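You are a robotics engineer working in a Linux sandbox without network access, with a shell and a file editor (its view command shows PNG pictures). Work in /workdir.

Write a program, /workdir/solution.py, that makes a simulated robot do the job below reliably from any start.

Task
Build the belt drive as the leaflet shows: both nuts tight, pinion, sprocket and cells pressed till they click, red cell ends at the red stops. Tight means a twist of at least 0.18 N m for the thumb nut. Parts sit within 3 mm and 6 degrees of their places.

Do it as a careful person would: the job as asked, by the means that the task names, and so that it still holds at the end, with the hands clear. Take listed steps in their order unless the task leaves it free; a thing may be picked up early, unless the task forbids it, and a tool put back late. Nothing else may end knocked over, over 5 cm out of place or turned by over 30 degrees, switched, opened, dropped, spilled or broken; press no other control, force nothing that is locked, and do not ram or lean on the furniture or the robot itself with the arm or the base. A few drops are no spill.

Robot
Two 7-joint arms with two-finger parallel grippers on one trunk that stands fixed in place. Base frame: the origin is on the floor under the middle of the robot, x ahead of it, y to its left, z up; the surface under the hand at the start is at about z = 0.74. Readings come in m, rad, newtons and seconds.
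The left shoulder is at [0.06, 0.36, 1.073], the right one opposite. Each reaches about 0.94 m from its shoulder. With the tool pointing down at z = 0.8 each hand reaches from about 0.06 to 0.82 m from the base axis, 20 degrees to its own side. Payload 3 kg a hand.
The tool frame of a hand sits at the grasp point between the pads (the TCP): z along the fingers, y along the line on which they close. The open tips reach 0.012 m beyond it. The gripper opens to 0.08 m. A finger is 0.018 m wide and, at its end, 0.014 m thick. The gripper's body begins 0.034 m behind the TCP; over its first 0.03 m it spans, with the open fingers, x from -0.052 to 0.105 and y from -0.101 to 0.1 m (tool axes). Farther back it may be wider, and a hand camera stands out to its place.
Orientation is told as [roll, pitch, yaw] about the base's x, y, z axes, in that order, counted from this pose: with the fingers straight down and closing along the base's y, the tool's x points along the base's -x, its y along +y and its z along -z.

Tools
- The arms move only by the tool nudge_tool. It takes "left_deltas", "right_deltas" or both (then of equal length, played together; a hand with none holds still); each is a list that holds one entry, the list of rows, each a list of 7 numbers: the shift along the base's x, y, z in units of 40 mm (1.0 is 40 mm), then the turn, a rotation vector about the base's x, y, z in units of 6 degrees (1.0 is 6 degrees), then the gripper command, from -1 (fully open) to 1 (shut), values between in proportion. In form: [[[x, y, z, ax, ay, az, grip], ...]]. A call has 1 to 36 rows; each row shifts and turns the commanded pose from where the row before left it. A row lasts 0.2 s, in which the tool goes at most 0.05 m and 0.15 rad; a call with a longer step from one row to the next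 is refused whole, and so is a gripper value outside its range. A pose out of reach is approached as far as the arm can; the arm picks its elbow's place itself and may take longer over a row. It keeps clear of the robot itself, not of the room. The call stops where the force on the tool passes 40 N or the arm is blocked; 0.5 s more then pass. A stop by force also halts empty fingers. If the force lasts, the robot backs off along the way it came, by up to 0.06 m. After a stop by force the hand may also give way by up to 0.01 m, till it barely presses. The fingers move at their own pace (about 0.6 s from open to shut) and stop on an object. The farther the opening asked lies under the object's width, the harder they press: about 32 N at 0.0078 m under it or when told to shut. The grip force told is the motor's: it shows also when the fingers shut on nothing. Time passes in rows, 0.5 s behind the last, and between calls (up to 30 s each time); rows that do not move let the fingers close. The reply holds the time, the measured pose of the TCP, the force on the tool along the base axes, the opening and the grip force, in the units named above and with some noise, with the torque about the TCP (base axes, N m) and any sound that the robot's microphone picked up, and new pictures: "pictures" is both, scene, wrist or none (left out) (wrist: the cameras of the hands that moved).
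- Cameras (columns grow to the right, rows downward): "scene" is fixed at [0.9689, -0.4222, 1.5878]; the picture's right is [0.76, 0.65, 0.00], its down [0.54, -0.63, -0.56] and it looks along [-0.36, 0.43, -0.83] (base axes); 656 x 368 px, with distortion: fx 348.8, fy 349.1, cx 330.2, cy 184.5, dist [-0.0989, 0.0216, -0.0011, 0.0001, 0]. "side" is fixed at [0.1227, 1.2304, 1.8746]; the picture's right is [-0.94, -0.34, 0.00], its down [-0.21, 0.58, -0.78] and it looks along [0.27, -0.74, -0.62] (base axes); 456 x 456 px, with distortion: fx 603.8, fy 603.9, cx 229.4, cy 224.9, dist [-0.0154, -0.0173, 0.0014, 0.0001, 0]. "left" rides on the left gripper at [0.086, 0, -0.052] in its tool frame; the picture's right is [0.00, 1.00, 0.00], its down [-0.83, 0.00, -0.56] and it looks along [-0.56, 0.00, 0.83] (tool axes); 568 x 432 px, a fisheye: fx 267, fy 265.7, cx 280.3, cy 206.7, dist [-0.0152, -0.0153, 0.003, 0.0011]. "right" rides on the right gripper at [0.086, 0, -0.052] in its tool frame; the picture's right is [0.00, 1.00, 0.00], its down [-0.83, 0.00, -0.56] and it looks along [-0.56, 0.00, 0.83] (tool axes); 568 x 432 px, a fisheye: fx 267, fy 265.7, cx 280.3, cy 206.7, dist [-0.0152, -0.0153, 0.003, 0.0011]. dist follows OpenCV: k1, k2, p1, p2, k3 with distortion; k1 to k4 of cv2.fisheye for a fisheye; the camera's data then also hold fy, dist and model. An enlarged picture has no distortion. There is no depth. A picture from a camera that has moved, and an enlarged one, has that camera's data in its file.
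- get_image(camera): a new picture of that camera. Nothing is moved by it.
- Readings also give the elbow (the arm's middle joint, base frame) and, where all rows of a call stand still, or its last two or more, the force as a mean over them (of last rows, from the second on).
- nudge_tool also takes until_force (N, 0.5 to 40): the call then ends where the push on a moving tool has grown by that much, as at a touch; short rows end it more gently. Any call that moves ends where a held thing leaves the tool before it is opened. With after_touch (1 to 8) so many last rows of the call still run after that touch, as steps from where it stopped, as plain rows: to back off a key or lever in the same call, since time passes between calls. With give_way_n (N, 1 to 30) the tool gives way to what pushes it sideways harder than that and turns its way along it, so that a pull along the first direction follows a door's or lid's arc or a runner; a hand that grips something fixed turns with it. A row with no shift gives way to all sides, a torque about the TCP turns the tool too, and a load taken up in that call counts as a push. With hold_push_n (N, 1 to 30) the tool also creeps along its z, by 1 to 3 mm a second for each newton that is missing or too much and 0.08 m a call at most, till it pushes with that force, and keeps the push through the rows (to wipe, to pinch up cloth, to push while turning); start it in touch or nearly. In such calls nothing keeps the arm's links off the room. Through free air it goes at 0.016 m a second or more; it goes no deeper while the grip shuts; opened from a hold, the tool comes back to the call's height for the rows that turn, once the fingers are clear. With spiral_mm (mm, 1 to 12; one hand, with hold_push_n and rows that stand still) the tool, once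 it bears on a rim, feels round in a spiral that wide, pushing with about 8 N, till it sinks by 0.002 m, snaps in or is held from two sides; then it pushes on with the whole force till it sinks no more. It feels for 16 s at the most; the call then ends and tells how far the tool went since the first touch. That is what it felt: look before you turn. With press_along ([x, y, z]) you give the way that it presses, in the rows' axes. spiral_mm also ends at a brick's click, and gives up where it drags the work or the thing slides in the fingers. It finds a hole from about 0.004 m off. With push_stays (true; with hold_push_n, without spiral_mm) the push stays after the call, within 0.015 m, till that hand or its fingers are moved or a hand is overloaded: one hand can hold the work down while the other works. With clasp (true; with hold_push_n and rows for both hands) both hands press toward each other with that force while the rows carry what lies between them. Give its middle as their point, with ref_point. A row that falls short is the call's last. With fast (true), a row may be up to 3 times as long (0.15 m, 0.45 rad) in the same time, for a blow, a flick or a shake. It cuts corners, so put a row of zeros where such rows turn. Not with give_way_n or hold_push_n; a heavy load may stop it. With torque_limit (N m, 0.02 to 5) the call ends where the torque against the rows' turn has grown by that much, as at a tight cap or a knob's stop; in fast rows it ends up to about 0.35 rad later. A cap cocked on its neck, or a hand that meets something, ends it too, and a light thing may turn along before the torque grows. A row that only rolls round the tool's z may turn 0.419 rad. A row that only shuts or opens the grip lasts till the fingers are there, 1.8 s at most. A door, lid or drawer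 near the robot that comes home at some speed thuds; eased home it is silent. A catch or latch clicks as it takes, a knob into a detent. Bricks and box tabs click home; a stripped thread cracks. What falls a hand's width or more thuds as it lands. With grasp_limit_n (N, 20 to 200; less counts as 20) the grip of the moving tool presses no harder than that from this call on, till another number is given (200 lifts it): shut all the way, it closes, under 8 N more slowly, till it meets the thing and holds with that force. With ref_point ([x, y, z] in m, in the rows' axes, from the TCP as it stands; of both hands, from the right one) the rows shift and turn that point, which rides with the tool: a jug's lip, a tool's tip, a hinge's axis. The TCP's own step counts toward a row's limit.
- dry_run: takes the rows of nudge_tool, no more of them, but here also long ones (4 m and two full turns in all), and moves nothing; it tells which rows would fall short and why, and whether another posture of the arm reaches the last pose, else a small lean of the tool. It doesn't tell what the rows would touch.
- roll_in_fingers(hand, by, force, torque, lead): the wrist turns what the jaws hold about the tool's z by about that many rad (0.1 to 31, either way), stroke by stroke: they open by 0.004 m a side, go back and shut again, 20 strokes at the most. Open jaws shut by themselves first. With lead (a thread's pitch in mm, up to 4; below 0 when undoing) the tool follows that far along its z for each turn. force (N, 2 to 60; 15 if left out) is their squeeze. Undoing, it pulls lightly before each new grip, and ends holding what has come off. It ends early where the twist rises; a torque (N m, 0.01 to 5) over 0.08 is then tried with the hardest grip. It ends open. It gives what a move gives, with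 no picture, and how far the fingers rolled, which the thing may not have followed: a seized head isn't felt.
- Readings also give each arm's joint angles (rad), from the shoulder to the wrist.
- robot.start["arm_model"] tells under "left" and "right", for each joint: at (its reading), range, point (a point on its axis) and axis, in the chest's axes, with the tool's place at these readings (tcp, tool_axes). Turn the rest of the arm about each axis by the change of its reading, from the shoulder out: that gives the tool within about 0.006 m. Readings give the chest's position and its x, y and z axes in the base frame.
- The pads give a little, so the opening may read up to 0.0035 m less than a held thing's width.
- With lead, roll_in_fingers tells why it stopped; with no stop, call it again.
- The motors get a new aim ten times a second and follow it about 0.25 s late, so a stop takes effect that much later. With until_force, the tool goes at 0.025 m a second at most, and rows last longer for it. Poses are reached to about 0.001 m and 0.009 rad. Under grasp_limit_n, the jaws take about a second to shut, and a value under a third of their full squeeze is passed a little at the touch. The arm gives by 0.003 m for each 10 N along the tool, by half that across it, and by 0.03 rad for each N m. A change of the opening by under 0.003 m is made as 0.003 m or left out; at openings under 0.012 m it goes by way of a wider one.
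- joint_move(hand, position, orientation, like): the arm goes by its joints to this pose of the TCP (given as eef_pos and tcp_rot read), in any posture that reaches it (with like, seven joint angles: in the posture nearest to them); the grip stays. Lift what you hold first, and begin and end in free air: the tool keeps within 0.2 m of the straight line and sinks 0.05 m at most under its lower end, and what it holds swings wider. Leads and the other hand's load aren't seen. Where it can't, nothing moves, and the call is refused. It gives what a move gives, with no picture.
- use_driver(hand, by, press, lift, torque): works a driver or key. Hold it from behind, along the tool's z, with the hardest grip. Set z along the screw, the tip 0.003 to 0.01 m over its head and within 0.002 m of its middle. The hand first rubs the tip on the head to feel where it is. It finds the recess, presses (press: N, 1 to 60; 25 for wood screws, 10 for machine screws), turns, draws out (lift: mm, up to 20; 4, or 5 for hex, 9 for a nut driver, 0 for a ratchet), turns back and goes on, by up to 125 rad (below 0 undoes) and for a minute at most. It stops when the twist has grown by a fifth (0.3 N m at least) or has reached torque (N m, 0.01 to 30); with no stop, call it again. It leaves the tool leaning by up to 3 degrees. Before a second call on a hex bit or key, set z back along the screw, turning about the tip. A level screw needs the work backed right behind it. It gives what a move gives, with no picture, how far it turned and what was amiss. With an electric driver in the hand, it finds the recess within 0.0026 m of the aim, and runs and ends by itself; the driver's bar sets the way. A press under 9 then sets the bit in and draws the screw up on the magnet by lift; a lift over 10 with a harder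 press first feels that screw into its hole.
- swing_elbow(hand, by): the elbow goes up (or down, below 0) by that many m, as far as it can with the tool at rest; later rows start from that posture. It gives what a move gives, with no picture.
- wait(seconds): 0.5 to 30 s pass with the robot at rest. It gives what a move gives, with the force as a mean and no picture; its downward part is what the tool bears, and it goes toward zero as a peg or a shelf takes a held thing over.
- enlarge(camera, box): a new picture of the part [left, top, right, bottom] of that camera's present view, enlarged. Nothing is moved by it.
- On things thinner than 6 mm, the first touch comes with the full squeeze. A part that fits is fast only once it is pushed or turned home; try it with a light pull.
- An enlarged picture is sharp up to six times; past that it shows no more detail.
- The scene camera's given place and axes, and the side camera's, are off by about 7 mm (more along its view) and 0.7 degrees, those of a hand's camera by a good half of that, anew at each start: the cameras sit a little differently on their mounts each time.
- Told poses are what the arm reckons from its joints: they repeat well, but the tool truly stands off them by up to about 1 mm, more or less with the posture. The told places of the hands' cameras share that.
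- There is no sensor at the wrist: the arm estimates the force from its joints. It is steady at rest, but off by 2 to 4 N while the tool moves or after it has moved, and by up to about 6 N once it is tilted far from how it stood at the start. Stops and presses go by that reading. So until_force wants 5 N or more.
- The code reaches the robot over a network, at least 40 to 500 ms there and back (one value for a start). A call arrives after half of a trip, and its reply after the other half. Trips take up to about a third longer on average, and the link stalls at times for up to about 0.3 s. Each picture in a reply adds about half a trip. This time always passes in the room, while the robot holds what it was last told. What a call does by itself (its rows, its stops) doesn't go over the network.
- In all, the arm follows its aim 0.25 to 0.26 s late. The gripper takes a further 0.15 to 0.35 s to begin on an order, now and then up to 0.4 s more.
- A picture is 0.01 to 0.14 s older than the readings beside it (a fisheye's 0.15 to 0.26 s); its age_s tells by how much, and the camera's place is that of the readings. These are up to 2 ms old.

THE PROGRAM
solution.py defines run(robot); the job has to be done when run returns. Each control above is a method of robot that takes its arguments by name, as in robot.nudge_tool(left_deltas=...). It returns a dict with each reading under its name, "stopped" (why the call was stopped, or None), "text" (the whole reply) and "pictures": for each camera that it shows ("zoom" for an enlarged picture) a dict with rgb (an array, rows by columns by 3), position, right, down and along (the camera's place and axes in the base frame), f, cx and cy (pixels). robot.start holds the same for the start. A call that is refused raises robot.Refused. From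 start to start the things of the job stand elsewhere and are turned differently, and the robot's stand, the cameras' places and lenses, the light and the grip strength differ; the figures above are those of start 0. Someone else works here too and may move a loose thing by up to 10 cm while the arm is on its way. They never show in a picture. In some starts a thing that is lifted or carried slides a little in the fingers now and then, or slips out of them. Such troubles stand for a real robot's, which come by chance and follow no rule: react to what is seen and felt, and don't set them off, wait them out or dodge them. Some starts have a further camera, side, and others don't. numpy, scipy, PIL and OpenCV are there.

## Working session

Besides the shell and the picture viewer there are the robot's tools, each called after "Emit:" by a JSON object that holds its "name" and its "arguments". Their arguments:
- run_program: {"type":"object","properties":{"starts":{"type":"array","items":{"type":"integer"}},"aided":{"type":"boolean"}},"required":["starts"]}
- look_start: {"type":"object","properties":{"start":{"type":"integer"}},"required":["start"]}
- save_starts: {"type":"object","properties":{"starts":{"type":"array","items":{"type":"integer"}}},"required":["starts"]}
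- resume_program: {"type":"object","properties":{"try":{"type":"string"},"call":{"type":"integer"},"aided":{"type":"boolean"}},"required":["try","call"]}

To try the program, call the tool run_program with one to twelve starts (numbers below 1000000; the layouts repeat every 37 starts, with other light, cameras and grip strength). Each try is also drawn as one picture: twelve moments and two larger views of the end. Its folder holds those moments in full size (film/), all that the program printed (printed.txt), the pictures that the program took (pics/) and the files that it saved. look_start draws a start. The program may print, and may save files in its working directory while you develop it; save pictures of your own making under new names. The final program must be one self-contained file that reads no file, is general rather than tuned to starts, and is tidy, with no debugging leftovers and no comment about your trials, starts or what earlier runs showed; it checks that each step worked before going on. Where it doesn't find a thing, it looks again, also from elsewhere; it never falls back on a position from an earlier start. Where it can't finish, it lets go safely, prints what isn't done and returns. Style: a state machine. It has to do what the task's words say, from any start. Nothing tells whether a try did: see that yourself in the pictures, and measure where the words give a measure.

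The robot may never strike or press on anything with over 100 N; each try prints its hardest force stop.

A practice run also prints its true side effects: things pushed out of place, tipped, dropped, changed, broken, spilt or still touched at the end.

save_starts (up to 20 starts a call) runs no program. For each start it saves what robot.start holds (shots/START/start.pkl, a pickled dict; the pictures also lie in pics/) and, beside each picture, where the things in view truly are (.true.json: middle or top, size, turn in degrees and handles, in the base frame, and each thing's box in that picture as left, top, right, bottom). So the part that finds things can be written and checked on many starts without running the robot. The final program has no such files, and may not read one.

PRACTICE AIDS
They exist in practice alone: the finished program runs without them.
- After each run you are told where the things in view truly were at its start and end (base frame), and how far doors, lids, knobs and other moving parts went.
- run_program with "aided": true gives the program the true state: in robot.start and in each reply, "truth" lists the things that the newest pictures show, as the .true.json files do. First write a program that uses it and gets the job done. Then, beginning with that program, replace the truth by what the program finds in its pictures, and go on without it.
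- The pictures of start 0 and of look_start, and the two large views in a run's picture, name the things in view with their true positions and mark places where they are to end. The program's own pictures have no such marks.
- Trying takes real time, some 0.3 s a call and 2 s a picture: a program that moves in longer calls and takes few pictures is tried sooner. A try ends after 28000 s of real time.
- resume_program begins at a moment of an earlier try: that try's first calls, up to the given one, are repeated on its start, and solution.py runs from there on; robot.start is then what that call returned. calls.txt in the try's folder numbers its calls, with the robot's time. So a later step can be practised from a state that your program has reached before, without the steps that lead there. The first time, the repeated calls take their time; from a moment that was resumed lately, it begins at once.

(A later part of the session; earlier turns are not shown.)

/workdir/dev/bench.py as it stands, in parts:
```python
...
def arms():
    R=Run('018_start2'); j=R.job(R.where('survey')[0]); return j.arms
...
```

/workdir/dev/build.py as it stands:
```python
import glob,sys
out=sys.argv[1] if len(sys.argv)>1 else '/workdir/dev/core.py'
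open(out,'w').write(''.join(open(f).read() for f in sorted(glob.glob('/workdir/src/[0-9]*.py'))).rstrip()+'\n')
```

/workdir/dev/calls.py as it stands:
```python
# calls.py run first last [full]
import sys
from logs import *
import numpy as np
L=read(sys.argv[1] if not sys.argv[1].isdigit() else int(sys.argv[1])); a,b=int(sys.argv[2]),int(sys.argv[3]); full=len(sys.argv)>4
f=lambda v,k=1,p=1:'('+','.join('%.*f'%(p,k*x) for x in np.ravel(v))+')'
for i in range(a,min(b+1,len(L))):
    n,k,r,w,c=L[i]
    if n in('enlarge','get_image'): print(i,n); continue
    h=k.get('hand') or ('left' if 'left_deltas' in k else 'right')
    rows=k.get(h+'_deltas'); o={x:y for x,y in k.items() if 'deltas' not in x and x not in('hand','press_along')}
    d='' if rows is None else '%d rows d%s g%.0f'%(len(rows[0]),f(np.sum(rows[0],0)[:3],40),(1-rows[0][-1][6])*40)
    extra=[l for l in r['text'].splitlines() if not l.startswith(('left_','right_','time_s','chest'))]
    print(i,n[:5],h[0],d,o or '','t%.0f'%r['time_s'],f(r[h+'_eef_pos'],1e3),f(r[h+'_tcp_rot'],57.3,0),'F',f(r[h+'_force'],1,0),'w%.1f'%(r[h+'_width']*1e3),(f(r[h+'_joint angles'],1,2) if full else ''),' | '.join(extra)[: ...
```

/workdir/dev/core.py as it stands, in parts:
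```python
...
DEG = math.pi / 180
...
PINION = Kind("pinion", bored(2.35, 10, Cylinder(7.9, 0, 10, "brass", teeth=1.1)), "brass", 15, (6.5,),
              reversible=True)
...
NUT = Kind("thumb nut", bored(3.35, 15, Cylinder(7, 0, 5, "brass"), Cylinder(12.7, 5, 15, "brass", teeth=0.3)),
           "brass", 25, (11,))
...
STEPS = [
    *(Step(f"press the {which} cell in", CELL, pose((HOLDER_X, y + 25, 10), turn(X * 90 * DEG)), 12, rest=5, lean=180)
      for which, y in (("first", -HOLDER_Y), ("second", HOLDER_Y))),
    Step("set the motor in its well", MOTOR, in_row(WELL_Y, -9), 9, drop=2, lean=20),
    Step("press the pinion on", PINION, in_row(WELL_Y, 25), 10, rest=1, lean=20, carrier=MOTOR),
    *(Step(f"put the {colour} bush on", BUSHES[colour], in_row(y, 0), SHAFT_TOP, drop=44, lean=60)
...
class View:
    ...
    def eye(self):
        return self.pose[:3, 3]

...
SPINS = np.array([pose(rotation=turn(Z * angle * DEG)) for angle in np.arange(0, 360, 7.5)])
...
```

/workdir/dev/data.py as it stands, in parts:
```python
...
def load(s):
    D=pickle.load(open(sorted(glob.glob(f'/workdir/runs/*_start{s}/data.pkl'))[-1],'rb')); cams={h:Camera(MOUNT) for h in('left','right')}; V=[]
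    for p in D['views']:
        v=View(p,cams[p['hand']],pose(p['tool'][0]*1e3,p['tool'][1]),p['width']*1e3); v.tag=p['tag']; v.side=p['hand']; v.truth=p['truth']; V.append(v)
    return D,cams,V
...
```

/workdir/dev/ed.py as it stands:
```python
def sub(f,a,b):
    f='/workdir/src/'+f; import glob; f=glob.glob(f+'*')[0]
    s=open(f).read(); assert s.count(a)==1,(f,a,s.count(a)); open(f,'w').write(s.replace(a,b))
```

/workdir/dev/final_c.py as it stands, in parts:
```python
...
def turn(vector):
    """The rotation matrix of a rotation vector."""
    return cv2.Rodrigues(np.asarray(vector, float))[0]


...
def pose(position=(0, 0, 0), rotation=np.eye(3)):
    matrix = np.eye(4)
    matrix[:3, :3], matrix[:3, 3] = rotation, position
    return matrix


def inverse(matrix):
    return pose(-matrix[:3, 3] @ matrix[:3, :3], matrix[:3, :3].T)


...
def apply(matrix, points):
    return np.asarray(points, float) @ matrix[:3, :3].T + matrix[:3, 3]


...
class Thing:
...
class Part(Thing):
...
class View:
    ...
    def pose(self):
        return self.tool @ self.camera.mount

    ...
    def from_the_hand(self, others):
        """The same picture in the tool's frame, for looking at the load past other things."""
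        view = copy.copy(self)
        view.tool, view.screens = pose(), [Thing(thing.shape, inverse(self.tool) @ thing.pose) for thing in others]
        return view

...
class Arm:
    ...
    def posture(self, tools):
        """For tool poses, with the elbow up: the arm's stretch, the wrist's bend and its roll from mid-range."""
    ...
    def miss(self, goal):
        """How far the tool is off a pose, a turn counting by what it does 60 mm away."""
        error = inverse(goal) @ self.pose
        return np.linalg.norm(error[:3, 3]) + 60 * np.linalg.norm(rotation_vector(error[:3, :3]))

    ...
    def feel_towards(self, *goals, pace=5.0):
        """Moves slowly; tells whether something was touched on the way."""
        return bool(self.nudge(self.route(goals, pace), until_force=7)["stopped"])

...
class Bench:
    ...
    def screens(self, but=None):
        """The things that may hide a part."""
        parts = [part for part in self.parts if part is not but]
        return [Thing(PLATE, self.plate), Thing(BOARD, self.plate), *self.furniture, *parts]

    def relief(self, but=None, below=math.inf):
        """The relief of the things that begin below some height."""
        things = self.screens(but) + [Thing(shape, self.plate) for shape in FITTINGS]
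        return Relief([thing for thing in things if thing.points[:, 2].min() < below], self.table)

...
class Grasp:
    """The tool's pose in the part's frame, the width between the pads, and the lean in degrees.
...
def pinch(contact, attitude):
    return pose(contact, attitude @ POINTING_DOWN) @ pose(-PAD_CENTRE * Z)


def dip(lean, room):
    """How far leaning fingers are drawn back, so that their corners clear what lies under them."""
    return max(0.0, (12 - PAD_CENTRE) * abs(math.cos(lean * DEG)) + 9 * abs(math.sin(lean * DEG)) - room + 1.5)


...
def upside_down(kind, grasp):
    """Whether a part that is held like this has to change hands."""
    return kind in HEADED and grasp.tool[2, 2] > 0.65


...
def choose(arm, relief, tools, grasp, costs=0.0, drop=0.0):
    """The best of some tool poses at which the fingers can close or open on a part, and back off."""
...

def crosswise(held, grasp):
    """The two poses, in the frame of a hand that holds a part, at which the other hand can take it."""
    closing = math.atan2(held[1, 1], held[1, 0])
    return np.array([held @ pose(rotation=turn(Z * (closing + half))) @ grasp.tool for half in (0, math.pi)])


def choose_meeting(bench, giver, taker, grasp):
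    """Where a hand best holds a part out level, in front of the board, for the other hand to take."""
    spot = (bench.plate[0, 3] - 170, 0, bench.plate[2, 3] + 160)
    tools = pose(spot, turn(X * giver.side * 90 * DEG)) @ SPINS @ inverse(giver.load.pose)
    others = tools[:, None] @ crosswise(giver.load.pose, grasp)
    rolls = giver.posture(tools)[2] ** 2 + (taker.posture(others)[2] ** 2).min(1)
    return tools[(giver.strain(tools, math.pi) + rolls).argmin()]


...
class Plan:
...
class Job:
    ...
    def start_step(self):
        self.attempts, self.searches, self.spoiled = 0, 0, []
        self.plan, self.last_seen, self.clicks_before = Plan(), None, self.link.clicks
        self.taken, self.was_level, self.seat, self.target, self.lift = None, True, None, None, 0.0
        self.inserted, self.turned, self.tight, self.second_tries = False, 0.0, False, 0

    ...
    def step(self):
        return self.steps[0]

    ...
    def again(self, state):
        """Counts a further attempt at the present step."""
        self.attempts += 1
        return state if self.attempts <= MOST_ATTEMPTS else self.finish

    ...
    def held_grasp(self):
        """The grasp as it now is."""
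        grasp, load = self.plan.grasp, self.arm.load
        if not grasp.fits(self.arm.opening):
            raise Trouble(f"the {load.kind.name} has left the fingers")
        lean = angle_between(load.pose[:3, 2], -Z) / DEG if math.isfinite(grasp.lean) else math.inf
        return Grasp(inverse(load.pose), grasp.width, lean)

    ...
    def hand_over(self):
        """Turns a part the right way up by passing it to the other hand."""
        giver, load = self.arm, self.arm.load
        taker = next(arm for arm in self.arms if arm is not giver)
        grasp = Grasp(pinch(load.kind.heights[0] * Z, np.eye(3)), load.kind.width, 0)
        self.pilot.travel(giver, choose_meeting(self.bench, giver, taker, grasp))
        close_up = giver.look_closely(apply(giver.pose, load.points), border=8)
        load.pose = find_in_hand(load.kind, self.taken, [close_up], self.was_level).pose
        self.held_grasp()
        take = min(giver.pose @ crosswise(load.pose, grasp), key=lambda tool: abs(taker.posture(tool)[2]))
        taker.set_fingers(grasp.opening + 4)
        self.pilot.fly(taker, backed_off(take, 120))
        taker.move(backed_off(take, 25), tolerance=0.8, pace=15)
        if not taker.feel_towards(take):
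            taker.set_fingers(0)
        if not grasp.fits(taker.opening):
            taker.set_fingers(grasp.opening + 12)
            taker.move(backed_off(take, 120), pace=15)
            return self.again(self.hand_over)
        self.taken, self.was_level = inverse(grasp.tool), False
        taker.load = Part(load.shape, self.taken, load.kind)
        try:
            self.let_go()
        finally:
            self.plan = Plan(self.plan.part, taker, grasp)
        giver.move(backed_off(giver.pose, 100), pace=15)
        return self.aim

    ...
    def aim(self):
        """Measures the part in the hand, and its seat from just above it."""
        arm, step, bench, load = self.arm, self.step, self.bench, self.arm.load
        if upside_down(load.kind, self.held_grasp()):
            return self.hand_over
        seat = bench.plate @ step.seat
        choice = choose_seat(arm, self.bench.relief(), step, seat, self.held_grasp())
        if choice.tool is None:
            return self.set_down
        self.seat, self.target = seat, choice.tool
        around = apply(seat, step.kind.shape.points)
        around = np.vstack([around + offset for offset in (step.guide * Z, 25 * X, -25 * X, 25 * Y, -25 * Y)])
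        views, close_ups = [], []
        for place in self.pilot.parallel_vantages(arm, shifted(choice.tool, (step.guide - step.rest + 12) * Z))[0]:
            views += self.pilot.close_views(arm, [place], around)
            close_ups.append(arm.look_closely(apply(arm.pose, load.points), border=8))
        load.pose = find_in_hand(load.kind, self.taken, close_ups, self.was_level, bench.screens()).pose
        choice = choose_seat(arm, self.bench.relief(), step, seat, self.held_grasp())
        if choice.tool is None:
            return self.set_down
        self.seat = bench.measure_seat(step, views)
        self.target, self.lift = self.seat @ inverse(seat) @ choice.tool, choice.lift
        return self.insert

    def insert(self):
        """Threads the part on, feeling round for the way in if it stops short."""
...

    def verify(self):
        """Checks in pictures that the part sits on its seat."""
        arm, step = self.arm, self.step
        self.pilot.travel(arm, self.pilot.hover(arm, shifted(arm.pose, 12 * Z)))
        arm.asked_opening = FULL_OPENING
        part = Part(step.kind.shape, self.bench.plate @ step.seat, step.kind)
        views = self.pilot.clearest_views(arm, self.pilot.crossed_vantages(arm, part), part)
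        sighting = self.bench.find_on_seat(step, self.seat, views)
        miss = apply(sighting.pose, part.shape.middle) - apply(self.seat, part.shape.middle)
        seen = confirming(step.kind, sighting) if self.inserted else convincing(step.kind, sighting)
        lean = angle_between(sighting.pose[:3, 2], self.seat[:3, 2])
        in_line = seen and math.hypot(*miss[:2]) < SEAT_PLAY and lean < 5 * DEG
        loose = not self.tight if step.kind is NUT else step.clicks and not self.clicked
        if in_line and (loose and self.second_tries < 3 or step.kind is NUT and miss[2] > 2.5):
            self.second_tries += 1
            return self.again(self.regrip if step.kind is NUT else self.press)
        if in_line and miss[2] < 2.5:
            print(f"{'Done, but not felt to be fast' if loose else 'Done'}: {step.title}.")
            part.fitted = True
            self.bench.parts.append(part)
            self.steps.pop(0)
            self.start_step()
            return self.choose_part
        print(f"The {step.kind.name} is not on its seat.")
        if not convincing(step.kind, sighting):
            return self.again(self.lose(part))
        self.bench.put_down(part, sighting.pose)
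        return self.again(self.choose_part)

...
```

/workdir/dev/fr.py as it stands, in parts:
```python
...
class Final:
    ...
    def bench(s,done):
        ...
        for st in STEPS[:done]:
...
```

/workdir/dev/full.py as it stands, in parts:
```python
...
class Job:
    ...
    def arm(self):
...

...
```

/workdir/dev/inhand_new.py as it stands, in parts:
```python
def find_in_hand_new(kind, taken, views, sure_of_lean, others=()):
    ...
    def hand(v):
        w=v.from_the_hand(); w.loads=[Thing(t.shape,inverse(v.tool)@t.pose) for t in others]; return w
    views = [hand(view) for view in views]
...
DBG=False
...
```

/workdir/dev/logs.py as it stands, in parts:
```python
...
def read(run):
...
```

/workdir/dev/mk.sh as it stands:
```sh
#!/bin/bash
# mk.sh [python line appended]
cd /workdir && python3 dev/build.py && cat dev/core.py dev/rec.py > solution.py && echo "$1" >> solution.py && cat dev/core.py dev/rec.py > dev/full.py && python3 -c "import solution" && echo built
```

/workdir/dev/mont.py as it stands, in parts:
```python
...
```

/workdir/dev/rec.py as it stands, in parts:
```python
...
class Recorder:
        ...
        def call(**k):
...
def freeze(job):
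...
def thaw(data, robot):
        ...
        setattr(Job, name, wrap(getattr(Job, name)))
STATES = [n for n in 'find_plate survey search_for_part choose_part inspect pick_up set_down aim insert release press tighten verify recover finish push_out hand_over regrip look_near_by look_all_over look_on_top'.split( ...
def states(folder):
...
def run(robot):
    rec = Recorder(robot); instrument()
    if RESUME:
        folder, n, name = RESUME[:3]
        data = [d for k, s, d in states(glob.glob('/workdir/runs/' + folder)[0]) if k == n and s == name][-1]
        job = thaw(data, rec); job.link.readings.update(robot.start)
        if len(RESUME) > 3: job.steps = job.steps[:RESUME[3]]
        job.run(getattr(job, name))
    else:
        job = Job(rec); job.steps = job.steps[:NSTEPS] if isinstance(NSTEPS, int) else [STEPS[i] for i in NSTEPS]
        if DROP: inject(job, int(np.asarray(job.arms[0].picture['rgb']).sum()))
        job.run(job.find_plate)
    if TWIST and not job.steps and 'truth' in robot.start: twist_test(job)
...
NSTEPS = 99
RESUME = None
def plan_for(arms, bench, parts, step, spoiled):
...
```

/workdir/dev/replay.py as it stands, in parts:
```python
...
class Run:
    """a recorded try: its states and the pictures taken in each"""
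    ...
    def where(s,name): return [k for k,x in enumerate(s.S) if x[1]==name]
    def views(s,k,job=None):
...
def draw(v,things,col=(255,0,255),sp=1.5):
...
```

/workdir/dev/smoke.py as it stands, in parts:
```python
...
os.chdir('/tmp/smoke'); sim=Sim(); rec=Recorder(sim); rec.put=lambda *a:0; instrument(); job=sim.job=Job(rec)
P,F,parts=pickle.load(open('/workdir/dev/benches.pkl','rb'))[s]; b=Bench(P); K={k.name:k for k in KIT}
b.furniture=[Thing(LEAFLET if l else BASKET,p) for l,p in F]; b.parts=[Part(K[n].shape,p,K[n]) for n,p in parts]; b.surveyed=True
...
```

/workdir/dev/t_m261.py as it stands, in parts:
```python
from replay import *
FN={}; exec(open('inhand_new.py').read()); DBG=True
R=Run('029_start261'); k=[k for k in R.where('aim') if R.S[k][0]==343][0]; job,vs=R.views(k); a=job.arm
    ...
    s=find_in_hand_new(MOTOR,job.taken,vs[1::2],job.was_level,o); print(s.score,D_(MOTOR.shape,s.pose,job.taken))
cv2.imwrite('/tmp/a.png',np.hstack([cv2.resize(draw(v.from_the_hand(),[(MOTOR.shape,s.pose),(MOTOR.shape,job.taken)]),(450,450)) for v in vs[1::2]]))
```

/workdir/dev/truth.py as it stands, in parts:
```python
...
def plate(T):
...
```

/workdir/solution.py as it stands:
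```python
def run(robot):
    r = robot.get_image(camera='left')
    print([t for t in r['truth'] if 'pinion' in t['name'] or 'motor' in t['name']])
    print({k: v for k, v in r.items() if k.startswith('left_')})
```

View /workdir/pics/a.png

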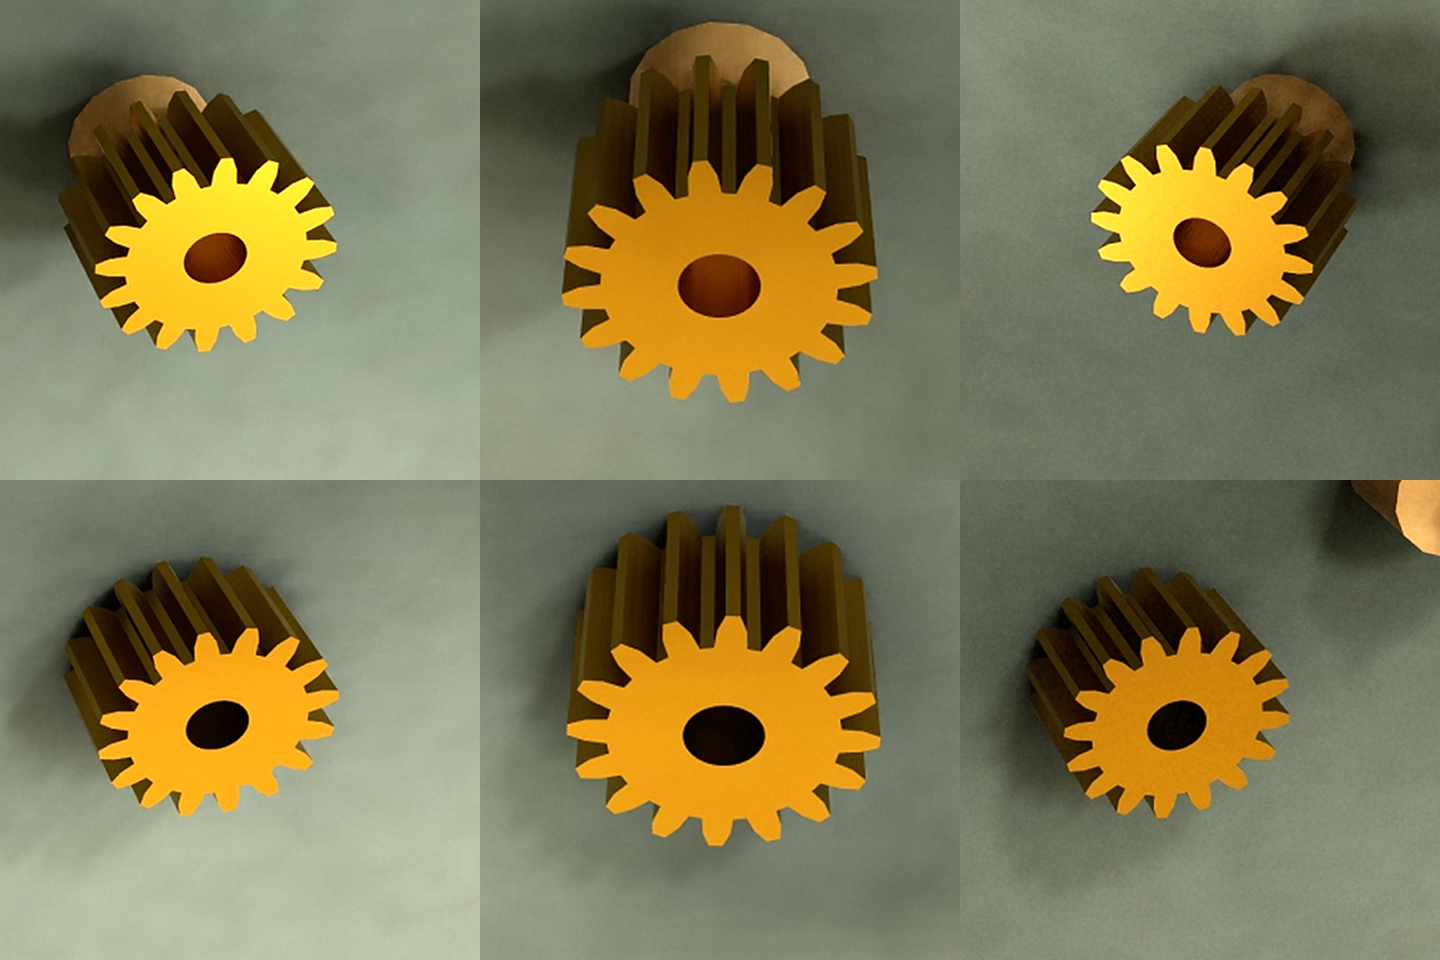

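Emit:
{"name": "resume_program", "arguments": {"try": "runs/031_start276", "call": 282, "aided": true}}

```text
start 276: the program ran to its end; ended at 498 s after 1 calls; force stops 0; side effects: none; picture: runs/032_start276/film.png
truly, at the start (base frame, m): can motor middle [0.54, -0.029, 0.771], turned 58.0 degrees; white bush middle [0.521, 0.3, 0.746], turned -111.0 degrees; white gear middle [0.692, -0.237, 0.761], turned 127.0 degrees; yellow bush middle [0.78, 0.252, 0.766], turned 172.0 degrees; yellow gear middle [0.712, -0.12, 0.761], turned -176.0 degrees; blue bush middle [0.844, 0.153, 0.761], turned -99.0 degrees; blue gear middle [0.554, -0.137, 0.766], turned 20.0 degrees; gear bridge middle [0.78, 0.043, 0.761], turned -90.0 degrees; motor pinion middle [0.595, 0.268, 0.762], turned -90.0 degrees; thumb nut middle [0.757, 0.207, 0.756], turned 167.0 degrees; thumb nut middle [0.73, 0.268, 0.756], turned -90.0 degrees; chain sprocket middle [0.579, -0.253, 0.756], turned -144.0 degrees; cell middle [0.793, -0.18, 0.756], turned 79.0 degrees; cell middle [0.809, -0.255, 0.756], turned 134.0 degrees; drive plate middle [0.658, 0.043, 0.792], turned -90.0 degrees; belt drive work board middle [0.68, 0.043, 0.751], turned -90.0 degrees
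truly, at the end (base frame, m): can motor middle [0.685, 0.101, 0.774], turned 136.0 degrees; white bush middle [0.521, 0.3, 0.746], turned -111.0 degrees; white gear middle [0.692, -0.237, 0.761], turned 127.0 degrees; yellow bush middle [0.78, 0.252, 0.766], turned 172.0 degrees; yellow gear middle [0.712, -0.12, 0.761], turned -176.0 degrees; blue bush middle [0.844, 0.153, 0.761], turned -99.0 degrees; blue gear middle [0.554, -0.137, 0.766], turned 20.0 degrees; gear bridge middle [0.78, 0.043, 0.761], turned -90.0 degrees; motor pinion middle [0.685, 0.101, 0.791], turned 68.0 degrees; thumb nut middle [0.757, 0.207, 0.756], turned 167.0 degrees; thumb nut middle [0.73, 0.268, 0.756], turned -90.0 degrees; chain sprocket middle [0.579, -0.253, 0.756], turned -144.0 degrees; cell middle [0.619, 0.005, 0.771], turned -90.0 degrees; cell middle [0.619, 0.081, 0.771], turned -90.0 degrees; drive plate middle [0.658, 0.043, 0.792], turned -90.0 degrees; belt drive work board middle [0.68, 0.043, 0.751], turned -90.0 degrees
[{'name': 'can motor', 'centre': [0.685, 0.101, 0.774], 'size': [0.028, 0.028, 0.044], 'yaw': 136.0, 'tilt': 0, 'foot_top_z': [0.752, 0.796]}, {'name': 'motor pinion', 'centre': [0.685, 0.101, 0.791], 'size': [0.015, 0.015, 0.01], 'yaw': 68.0, 'tilt': 180, 'foot_top_z': [0.786, 0.796]}]
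{}
```

```bash
cd /workdir; cp dev/final_c.py solution.py
```

```text
(no output)
```

```bash
cd /workdir; cat > /tmp/e.py <<'E'
import sys; sys.path.insert(0,'/workdir/dev')
from ed import sub
sub('60_plan','''def dip(lean, room):''','''# The pinion is so small that two hands can share it only tip to tip, each taking a half.
GIVING_PINION = Grasp(pinch(0.5 * Z, turn(X * math.pi)), PINION.width, 180)
TAKING_PINION = Grasp(pinch((PINION.length - 0.5) * Z, turn(Z * 90 * DEG)), PINION.width, 0)


def dip(lean, room):''')
sub('60_plan','def crosswise(held, grasp):','def opposite(held, grasp):')
sub('60_plan','crosswise(giver.load.pose, grasp)','opposite(giver.load.pose, grasp)')
sub('70_job','crosswise(load.pose, grasp)','opposite(load.pose, grasp)')
sub('70_job','''        grasp = Grasp(pinch(load.kind.heights[0] * Z, np.eye(3)), load.kind.width, 0)
''','''        crosswise = Grasp(pinch(load.kind.heights[0] * Z, np.eye(3)), load.kind.width, 0)
        grasp = TAKING_PINION if load.kind is PINION else crosswise
''')
sub('70_job','''        if not taker.feel_towards(take):
''','''        if not taker.feel_towards(take) or taker.miss(take) < 4:
''')
sub('70_job','''        if upside_down(load.kind, self.held_grasp()):
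''','''        if upside_down(load.kind, self.held_grasp()) or self.plan.grasp is GIVING_PINION:
''')
sub('70_job','''    def verify(self):''','''    def take_back(self):
        """Takes the pinion off to turn it over: its ends look alike, but it clicks only one way up."""
        part = Part(PINION.shape, self.seat @ pose(PINION.length * Z, turn(X * math.pi)), PINION)
        choice = choose(self.arm, self.bench.relief(), part.pose @ SPINS @ GIVING_PINION.tool, GIVING_PINION)
        if choice.tool is None:
            return self.press
        self.bench.parts.append(part)
        self.plan, self.inserted = Plan(part, self.arm, GIVING_PINION, choice.tool), False
        return self.pick_up

    def verify(self):''')
sub('70_job','''        if in_line and (loose and self.second_tries < 3 or step.kind is NUT and miss[2] > 2.5):
            self.second_tries += 1
''','''        if in_line and (loose and self.second_tries < 6 or step.kind is NUT and miss[2] > 2.5):
            self.second_tries += 1
            if step.kind is PINION and self.second_tries % 2 == 0:
                return self.again(self.take_back)
''')
sub('70_job',"'Done, but not felt to be fast' if loose","'In place, but not felt to be fast' if loose")
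E
python3 /tmp/e.py
python3 - <<'E'
s=open('/workdir/dev/rec.py').read()
s=s.replace("push_out hand_over regrip","push_out hand_over take_back regrip")
s=s.replace("""    if RESUME:
""","""    if FROZEN:
        job = thaw(open(FROZEN[0], 'rb').read(), rec); job.link.call('wait', seconds=0.5)
        for a in job.arms: a.picture = job.link.call('get_image', camera=a.name)['pictures'][a.name]; a.asked_opening = a.opening
        job.run(getattr(job, FROZEN[1]))
    elif RESUME:
""")
s=s.replace("RESUME = None","RESUME = FROZEN = None")
open('/workdir/dev/rec.py','w').write(s)
E
bash dev/mk.sh "FROZEN=('/workdir/dev/job276.pkl','verify')"
cd dev; cat > mkjob.py <<'E'
from fr import *
f=Final('031_start276'); R=Run('029_start259'); job=R.job(R.where('choose_part')[0])
b=f.bench(3); b.parts=[p for p in b.parts if p.kind is not PINION]; print(len(b.parts),b.plate[:3,3])
job.bench=job.pilot.bench=b; job.steps=[STEPS[3]]; job.start_step()
for a in job.arms: a.camera=f.cam[a.name]; print(a.shoulder)
job.plan.arm=job.arms[0]; job.seat=b.plate@STEPS[3].seat; job.inserted=True; job.second_tries=1
job.plan.grasp=Grasp(pinch(6.5*Z,np.eye(3)),15,0)
open('job276.pkl','wb').write(freeze(job))
part=Part(PINION.shape, job.seat @ pose(PINION.length * Z, turn(X * math.pi)), PINION)
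c=choose(job.arm,b.relief(),part.pose@SPINS@GIVING_PINION.tool,GIVING_PINION); print(c)
g,t=job.arms; g.load=Part(PINION.shape,inverse(GIVING_PINION.tool),PINION); m=choose_meeting(b,g,t,TAKING_PINION); print(m,g.posture(m)); o=opposite(g.load.pose,TAKING_PINION); print(o,t.posture(m@o))
E
timeout 300 python3 mkjob.py
```

```text
built
13 [658.44  42.7  761.  ]
[  59.9  360.  1073. ]
[  59.9 -360.  1073. ]
Choice(tool=array([[ -0.26,   0.97,  -0.  , 684.39],
       [  0.97,   0.26,  -0.  , 100.72],
       [ -0.  ,  -0.  ,  -1.  , 802.5 ],
       [  0.  ,   0.  ,   0.  ,   1.  ]]), lift=0.0, cost=1.5)
[[ -0.92  -0.38   0.   488.44]
 [  0.    -0.    -1.     6.5 ]
 [  0.38  -0.92   0.   921.  ]
 [  0.     0.     0.     1.  ]] (array(425.91), np.float64(1.4422184151711404), np.float64(-0.03800693449440562))
[[[ 1.  0.  0.  0.]
  [ 0. -1. -0.  0.]
  [ 0.  0. -1. 23.]
  [ 0.  0.  0.  1.]]

 [[-1.  0.  0.  0.]
  [ 0.  1. -0.  0.]
  [-0. -0. -1. 23.]
  [ 0.  0.  0.  1.]]] (array([422.7, 422.7]), array([1.45, 1.45]), array([-0.04,  3.1 ]))
```

Emit:
{"name": "resume_program", "arguments": {"try": "runs/031_start276", "call": 282, "aided": true}}

```text
start 276: the program crashed; ended at 498 s after 0 calls; force stops 0; side effects: none; picture: runs/033_start276/film.png
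truly, at the start (base frame, m): can motor middle [0.54, -0.029, 0.771], turned 58.0 degrees; white bush middle [0.521, 0.3, 0.746], turned -111.0 degrees; white gear middle [0.692, -0.237, 0.761], turned 127.0 degrees; yellow bush middle [0.78, 0.252, 0.766], turned 172.0 degrees; yellow gear middle [0.712, -0.12, 0.761], turned -176.0 degrees; blue bush middle [0.844, 0.153, 0.761], turned -99.0 degrees; blue gear middle [0.554, -0.137, 0.766], turned 20.0 degrees; gear bridge middle [0.78, 0.043, 0.761], turned -90.0 degrees; motor pinion middle [0.595, 0.268, 0.762], turned -90.0 degrees; thumb nut middle [0.757, 0.207, 0.756], turned 167.0 degrees; thumb nut middle [0.73, 0.268, 0.756], turned -90.0 degrees; chain sprocket middle [0.579, -0.253, 0.756], turned -144.0 degrees; cell middle [0.793, -0.18, 0.756], turned 79.0 degrees; cell middle [0.809, -0.255, 0.756], turned 134.0 degrees; drive plate middle [0.658, 0.043, 0.792], turned -90.0 degrees; belt drive work board middle [0.68, 0.043, 0.751], turned -90.0 degrees
truly, at the end (base frame, m): can motor middle [0.685, 0.101, 0.774], turned 136.0 degrees; white bush middle [0.521, 0.3, 0.746], turned -111.0 degrees; white gear middle [0.692, -0.237, 0.761], turned 127.0 degrees; yellow bush middle [0.78, 0.252, 0.766], turned 172.0 degrees; yellow gear middle [0.712, -0.12, 0.761], turned -176.0 degrees; blue bush middle [0.844, 0.153, 0.761], turned -99.0 degrees; blue gear middle [0.554, -0.137, 0.766], turned 20.0 degrees; gear bridge middle [0.78, 0.043, 0.761], turned -90.0 degrees; motor pinion middle [0.685, 0.101, 0.791], turned 68.0 degrees; thumb nut middle [0.757, 0.207, 0.756], turned 167.0 degrees; thumb nut middle [0.73, 0.268, 0.756], turned -90.0 degrees; chain sprocket middle [0.579,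 -0.253, 0.756], turned -144.0 degrees; cell middle [0.619, 0.005, 0.771], turned -90.0 degrees; cell middle [0.619, 0.081, 0.771], turned -90.0 degrees; drive plate middle [0.658, 0.043, 0.792], turned -90.0 degrees; belt drive work board middle [0.68, 0.043, 0.751], turned -90.0 degrees
Traceback (most recent call last):
  File "solution.py", line 2408, in run
    job = thaw(open(FROZEN[0], 'rb').read(), rec); job.link.call('wait', seconds=0.5)
  File "solution.py", line 2349, in thaw
    return U(io.BytesIO(data)).load()
           ~~~~~~~~~~~~~~~~~~~~~~~~^^
ValueError: non-tuple names in Numpy dtype unpickling
```

```bash
cd /workdir; cp dev/final_c.py solution.py; cat runs/033_start276/spy.txt | cut -c1-170; cd dev; python3 calls.py 033_start276 1 90 | sed 's/left joints allow.*\]//; s/right joints allow.*\]//' | cut -c1-190
```

```text
(no output)
```

```bash
cd /workdir; bash dev/mk.sh "FROZEN=('/workdir/dev/job276.pkl','verify')"; cd dev; sed -i "s/^open('job276.pkl','wb')/job.link.robot=object(); open('job276.pkl','wb')/" mkjob.py; timeout 300 python3 mkjob.py > /dev/null; python3 -c "
from full import *
j=thaw(open('job276.pkl','rb').read(),object()); print(j.step.title,j.arm.name,j.arms[0].load)"
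```

```text
built
press the pinion on left None
```

Emit:
{"name": "resume_program", "arguments": {"try": "runs/031_start276", "call": 282, "aided": true}}

```text
start 276: the program ran to its end; ended at 618 s after 66 calls; force stops 0; side effects: none; picture: runs/034_start276/film.png
truly, at the start (base frame, m): can motor middle [0.54, -0.029, 0.771], turned 58.0 degrees; white bush middle [0.521, 0.3, 0.746], turned -111.0 degrees; white gear middle [0.692, -0.237, 0.761], turned 127.0 degrees; yellow bush middle [0.78, 0.252, 0.766], turned 172.0 degrees; yellow gear middle [0.712, -0.12, 0.761], turned -176.0 degrees; blue bush middle [0.844, 0.153, 0.761], turned -99.0 degrees; blue gear middle [0.554, -0.137, 0.766], turned 20.0 degrees; gear bridge middle [0.78, 0.043, 0.761], turned -90.0 degrees; motor pinion middle [0.595, 0.268, 0.762], turned -90.0 degrees; thumb nut middle [0.757, 0.207, 0.756], turned 167.0 degrees; thumb nut middle [0.73, 0.268, 0.756], turned -90.0 degrees; chain sprocket middle [0.579, -0.253, 0.756], turned -144.0 degrees; cell middle [0.793, -0.18, 0.756], turned 79.0 degrees; cell middle [0.809, -0.255, 0.756], turned 134.0 degrees; drive plate middle [0.658, 0.043, 0.792], turned -90.0 degrees; belt drive work board middle [0.68, 0.043, 0.751], turned -90.0 degrees
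truly, at the end (base frame, m): can motor middle [0.685, 0.101, 0.774], turned 137.0 degrees; white bush middle [0.521, 0.3, 0.746], turned -111.0 degrees; white gear middle [0.692, -0.237, 0.761], turned 127.0 degrees; yellow bush middle [0.78, 0.252, 0.766], turned 172.0 degrees; yellow gear middle [0.712, -0.12, 0.761], turned -176.0 degrees; blue bush middle [0.844, 0.153, 0.761], turned -99.0 degrees; blue gear middle [0.554, -0.137, 0.766], turned 20.0 degrees; gear bridge middle [0.78, 0.043, 0.761], turned -90.0 degrees; motor pinion middle [0.685, 0.101, 0.791], turned -46.0 degrees; thumb nut middle [0.757, 0.207, 0.756], turned 167.0 degrees; thumb nut middle [0.73, 0.268, 0.756], turned -90.0 degrees; chain sprocket middle [0.579, -0.253, 0.756], turned -144.0 degrees; cell middle [0.619, 0.005, 0.771], turned -90.0 degrees; cell middle [0.619, 0.081, 0.771], turned -90.0 degrees; blue t-shirt middle [0.783, -0.437, 0.775], its own corners (two of the hem, then the upper outer ends) [[0.705, -0.444, 0.745], [0.777, -0.434, 0.745], [0.834, -0.538, 0.745], [0.729, -0.361, 0.745]], the middle of its top edge [0.868, -0.461, 0.749], 20% lying open; laundry basket middle [0.78, -0.45, 0.78], turned -90.0 degrees
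```

```bash
cd /workdir; cp dev/final_c.py solution.py; cat runs/034_start276/spy.txt | cut -c1-170; cd dev; python3 calls.py 034_start276 1 90 | sed 's/left joints allow[^]]*\]//; s/right joints allow[^]]*\]//' | cut -c1-190
```

```text
[3] verify t499
      seated? 0.70 (0.4,-0.7,-0.3) rot(0.0,0.0,0.1)
[10] take_back t511
[10] pick_up t511
[16] aim t524
[16] hand_over t524
      in hand 0.81 (-0.2,0.5,-0.2) rot(0.0,0.0,0.0)
[31] aim t555
      in hand 0.69 (-0.0,0.8,5.5) rot(0.0,3.8,-0.0)
      seat (-0.3,-0.7,0.0) rot(0.0,0.0,-0.0)
[42] insert t575
[53] release t590
      push 20 {} z 803.1 clicks 1 
[57] verify t597
      seated? 0.69 (0.6,0.5,-1.1) rot(0.0,0.0,-0.0)
Done: press the pinion on.
[64] choose_part t610
[64] finish t610
      straighten right (-0.0,0.3,-0.0,1.9,0.0,1.0,-0.1)
1 wait r  {'seconds': 0.5} t499 (680.3,-386.1,999.8) (0,-0,0) F (-1,1,-1) w79.5  
2 get_image
3 get_image
4 nudge l 3 rows d(0.0,0.0,12.0) g80  t502 (683.3,100.7,838.2) (0,-0,-45) F (0,-1,-2) w80.0  
5 nudge l 3 rows d(1.1,0.0,-12.2) g80  t503 (684.7,101.3,825.9) (-0,0,-45) F (0,-1,-1) w80.0  
6 wait r  {'seconds': 0.5} t504 (680.3,-386.1,999.7) (0,-0,0) F (-0,1,-1) w79.5  
7 enlarge
8 nudge l 20 rows d(-0.3,-0.4,0.1) g80  t510 (684.3,101.2,825.9) (0,0,-135) F (0,-0,-2) w80.0  
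9 wait r  {'seconds': 0.5} t511 (680.3,-386.1,999.7) (0,-0,0) F (-0,1,-1) w79.5  
10 enlarge
11 nudge l 1 rows d(0.0,0.0,0.0) g23  t514 (684.4,101.2,825.9) (0,0,-135) F (0,-0,-1) w23.0  
12 nudge l 16 rows d(-0.0,-0.5,-3.4) g23  t518 (684.6,100.6,822.7) (-0,-0,-75) F (-1,-1,-1) w23.0  
13 nudge l 8 rows d(-0.2,0.1,-20.2) g23 {'until_force': 7} t520 (684.3,100.5,801.9) (0,0,-75) F (1,-0,-1) w23.0  
14 nudge l 1 rows d(0.1,0.2,0.6) g23 {'until_force': 7} t521 (684.6,100.5,803.3) (0,0,-75) F (1,-0,-1) w23.0  
15 nudge l 1 rows d(0.0,0.0,0.0) g0  t522 (684.5,100.6,803.1) (0,0,-75) F (1,0,-1) w13.8  
16 nudge l 5 rows d(0.0,0.0,12.0) g0 {'until_force': 7} t524 (684.1,101.0,814.9) (0,0,-75) F (0,-0,-0) w13.8  
17 nudge l 30 rows d(-195.5,-93.9,106.0) g0  t531 (490.3,7.2,920.2) (-90,23,-0) F (2,-0,-0) w13.8  
18 nudge l 1 rows d(-1.7,-0.1,0.7) g0  t532 (488.2,7.3,921.4) (-90,23,-0) F (1,-1,-0) w13.8  
19 wait r  {'seconds': 0.5} t533 (680.3,-386.1,999.8) (0,-0,0) F (-0,0,-0) w79.5  
20 enlarge
21 nudge r 1 rows d(0.0,0.0,0.0) g27  t536 (680.3,-386.1,999.8) (0,-0,0) F (-0,0,-0) w27.0  
22 nudge r 17 rows d(-192.6,250.0,-78.9) g27  t540 (487.9,-136.0,920.0) (90,23,-0) F (-1,1,-2) w27.0  
23 nudge r 9 rows d(0.1,94.9,0.8) g27  t543 (488.2,-40.5,920.5) (90,23,-0) F (-0,2,0) w27.0  
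24 nudge r 1 rows d(-0.2,-0.6,0.3) g27  t544 (488.2,-40.6,920.6) (90,23,-0) F (-0,2,-0) w27.0  
25 nudge r 1 rows d(-0.2,-0.5,0.2) g27  t545 (487.5,-42.2,921.6) (90,22,-0) F (0,2,1) w27.0  
26 nudge r 1 rows d(0.5,1.1,-0.8) g27  t546 (488.4,-40.6,920.0) (90,23,0) F (1,3,-1) w27.0  
27 nudge r 7 rows d(-0.4,24.5,0.8) g27 {'until_force': 7} t548 (488.0,-16.5,921.1) (90,23,-0) F (1,-2,0) w27.0  
28 nudge r 1 rows d(0.0,0.0,0.0) g0  t550 (487.7,-16.5,921.3) (90,23,-0) F (1,-2,1) w13.8  
29 nudge l 1 rows d(0.0,0.0,0.0) g23  t551 (488.9,7.8,921.5) (-90,22,-0) F (-0,1,0) w23.0  
30 nudge l 5 rows d(0.1,20.0,-0.0) g23  t553 (488.6,27.5,921.0) (-90,22,-0) F (1,-1,-2) w22.7  
31 nudge l 9 rows d(0.2,100.0,-0.0) g23  t555 (488.7,127.3,921.7) (-90,22,-0) F (1,-2,1) w22.7  
32 nudge l 16 rows d(191.3,345.4,78.3) g23  t560 (680.2,473.2,1000.0) (0,-0,-0) F (0,-0,-1) w22.7  
33 nudge r 30 rows d(142.2,116.7,-76.9) g0  t566 (630.5,101.0,844.3) (-0,-0,90) F (0,2,0) w13.5  
34 wait r  {'seconds': 0.5} t568 (630.4,101.0,844.4) (0,-0,90) F (0,2,-0) w13.5  
35 enlarge
36 wait r  {'seconds': 0.5} t569 (630.4,101.0,844.4) (0,-0,90) F (0,2,-0) w13.5  
37 enlarge
38 nudge r 4 rows d(54.0,-0.3,-19.9) g0  t572 (683.6,100.8,824.6) (0,-0,90) F (-0,2,-2) w13.5  
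39 wait r  {'seconds': 0.5} t573 (683.8,100.6,824.4) (0,-0,90) F (-1,2,-2) w13.5  
40 enlarge
41 wait r  {'seconds': 0.5} t575 (683.8,100.5,824.3) (0,-0,90) F (-0,2,-2) w13.5  
42 enlarge
43 nudge r 3 rows d(1.0,-1.7,-2.3) g0  t577 (685.5,99.5,822.7) (0,-3,90) F (0,1,-1) w13.5  
44 nudge r 1 rows d(-0.7,-0.7,-0.7) g0  t578 (684.8,98.5,821.1) (0,-4,90) F (0,0,-1) w13.5  
45 nudge r 1 rows d(0.0,0.3,0.9) g0  t579 (685.0,98.9,823.0) (-0,-4,90) F (1,1,-2) w13.5  
46 nudge r 1 rows d(-0.2,-0.1,-1.0) g0  t580 (684.8,98.6,820.6) (0,-4,90) F (2,1,-2) w13.5  
47 nudge r 2 rows d(0.0,0.2,1.4) g0 {'until_force': 7} t582 (684.7,98.6,823.2) (-0,-4,90) F (1,1,-2) w13.5  
48 nudge r 2 rows d(0.1,0.2,-1.2) g0  t583 (684.9,98.3,821.6) (0,-3,90) F (2,1,-2) w13.5  
49 nudge r 1 rows d(-0.1,0.5,0.4) g0  t584 (684.4,99.2,821.7) (-0,-4,90) F (1,0,-2) w13.5  
50 nudge r 1 rows d(0.4,-0.4,0.3) g0  t585 (684.8,98.7,821.9) (0,-4,90) F (1,1,-2) w13.5  
51 nudge r 1 rows d(0.0,0.1,0.1) g0  t586 (685.5,99.2,822.4) (-0,-4,90) F (-1,0,-3) w13.5  
52 nudge r 10 rows d(-0.7,-0.4,-9.4) g0 {'until_force': 7} t589 (684.4,100.0,812.7) (0,-4,90) F (-0,2,-2) w13.5  
53 nudge r 4 rows d(0.4,-1.2,-4.4) g0 {'until_force': 7} t590 (684.5,98.7,808.2) (-0,-4,90) F (0,2,-1) w13.5  
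54 nudge r 5 rows d(0.0,0.0,0.0) g0 {'hold_push_n': 20} t592 (685.5,100.4,803.1) (-0,-4,90) F (-4,2,15) w13.8   | heard: snap
55 nudge r 1 rows d(0.0,0.0,0.0) g23  t594 (686.1,100.5,802.3) (-0,-4,90) F (-0,1,-3) w22.7  
56 nudge r 5 rows d(-0.1,-1.4,20.0) g23  t596 (684.8,96.7,811.6) (0,-4,90) F (-0,1,-2) w22.7  
57 nudge r 4 rows d(1.2,2.4,10.7) g23  t597 (686.1,98.8,822.5) (-0,-4,90) F (1,0,-1) w22.7  
58 nudge r 3 rows d(0.0,0.0,12.0) g23  t599 (686.1,98.5,834.0) (-0,-4,90) F (2,-1,0) w22.7  
59 nudge r 14 rows d(-1.7,2.2,-8.0) g80  t602 (684.6,101.4,827.2) (-0,0,135) F (1,2,1) w80.0  
60 wait r  {'seconds': 0.5} t604 (684.3,101.3,826.8) (-0,0,135) F (1,1,1) w80.0  
61 enlarge
62 nudge r 20 rows d(0.1,-0.6,-0.8) g80  t609 (684.5,101.3,825.3) (0,-0,45) F (0,1,-2) w80.0  
63 wait r  {'seconds': 0.5} t610 (684.5,101.4,825.5) (0,-0,45) F (0,1,-2) w80.0  
64 enlarge
65 nudge r 18 rows d(-4.5,-488.7,174.5) g80  t616 (680.3,-388.1,999.6) (-0,-0,-0) F (-1,1,-0) w80.0  
66 joint r  {'position': [0.68, -0.3873030039657733, 1.0], 'orientation': [0.0, 0.0, 0.0], 'like': [0.0, 0.3, 0.0, 1.8, 0.0, 1.1, 0.0]} t618 (679.9,-387.5,1000.4) (0,0,-0) F (-2,1,-2) w80.0 
```

```bash
cd /workdir/dev; cat > t_pin.py <<'E'
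from replay import *
FN={}; exec(open('inhand_new.py').read().replace('w=v.from_the_hand(); w.loads=[Thing(t.shape,inverse(v.tool)@t.pose) for t in others]; return w','return v.from_the_hand(others)')); DBG=True
R=Run('034_start276'); k=R.where('aim')[1]; job,vs=R.views(k); a=job.arm
for i in (37,42):
    t=[t for t in R.L[i][2]['truth'] if 'pinion' in t['name']][0]; v=vs[1 if i==37 else 3]; print(t, F_(apply(inverse(v.tool),1e3*np.array(t['centre']))), F_(apply(job.taken,PINION.shape.middle)))
s=find_in_hand_new(PINION,job.taken,vs[1::2],job.was_level,job.bench.screens()); print(s.score,D_(PINION.shape,s.pose,job.taken))
cv2.imwrite('/tmp/a.png',np.hstack([cv2.resize(draw(v.from_the_hand(()),[(PINION.shape,s.pose),(PINION.shape,job.taken)]),(600,600)) for v in vs[1::2]]))
E
timeout 200 python3 t_pin.py
```

```text
{'name': 'motor pinion', 'centre': [0.63, 0.1, 0.829], 'size': [0.015, 0.015, 0.01], 'yaw': -46.0, 'tilt': 4, 'foot_top_z': [0.823, 0.835]} (1.1,0.4,15.4) (-0.0,-0.1,11.5)
{'name': 'motor pinion', 'centre': [0.684, 0.1, 0.809], 'size': [0.015, 0.015, 0.01], 'yaw': -46.0, 'tilt': 4, 'foot_top_z': [0.803, 0.814]} (0.6,-0.2,15.3) (-0.0,-0.1,11.5)
[(np.float64(0.29), '(0.3,-0.5,0.5) rot(-0.0,0.2,-0.0)'), (np.float64(0.2), '(-0.7,-1.0,-0.9) rot(-0.0,0.1,0.0)'), (np.float64(0.25), '(0.9,-0.3,1.0) rot(0.0,-5.1,0.0)'), (np.float64(0.34), '(0.0,0.3,8.8) rot(0.0,-1.3,0.0)'), (np.float64(0.69), '(-0.0,0.8,5.6) rot(0.0,3.8,-0.0)'), (np.float64(0.69), '(-0.0,0.8,5.5) rot(0.0,3.8,-0.0)'), (np.float64(0.23), '(0.2,-0.3,1.5) rot(0.0,-5.0,0.0)'), (np.float64(0.2), '(-0.0,-0.0,-5.3) rot(-0.0,-1.2,-0.0)'), (np.float64(0.03), '(0.1,-0.2,-10.6) rot(-0.0,-1.4,-0.0)'), (np.float64(-0.02), '(-0.1,-0.7,-13.2) rot(0.0,4.1,0.0)'), (np.float64(0.57), '(-4.2,0.7,8.6) rot(-0.0,2.3,-0.0)'),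 (np.float64(0.56), '(-7.3,0.7,10.9) rot(-0.0,0.3,-0.0)'), (np.float64(0.23), '(-2.0,0.4,7.7) rot(0.1,-36.1,0.0)'), (np.float64(0.2), '(-3.2,0.1,7.7) rot(-0.1,36.0,0.0)')]
0.6876644779938761 (-0.0,0.8,5.5) rot(0.0,3.8,-0.0)
```

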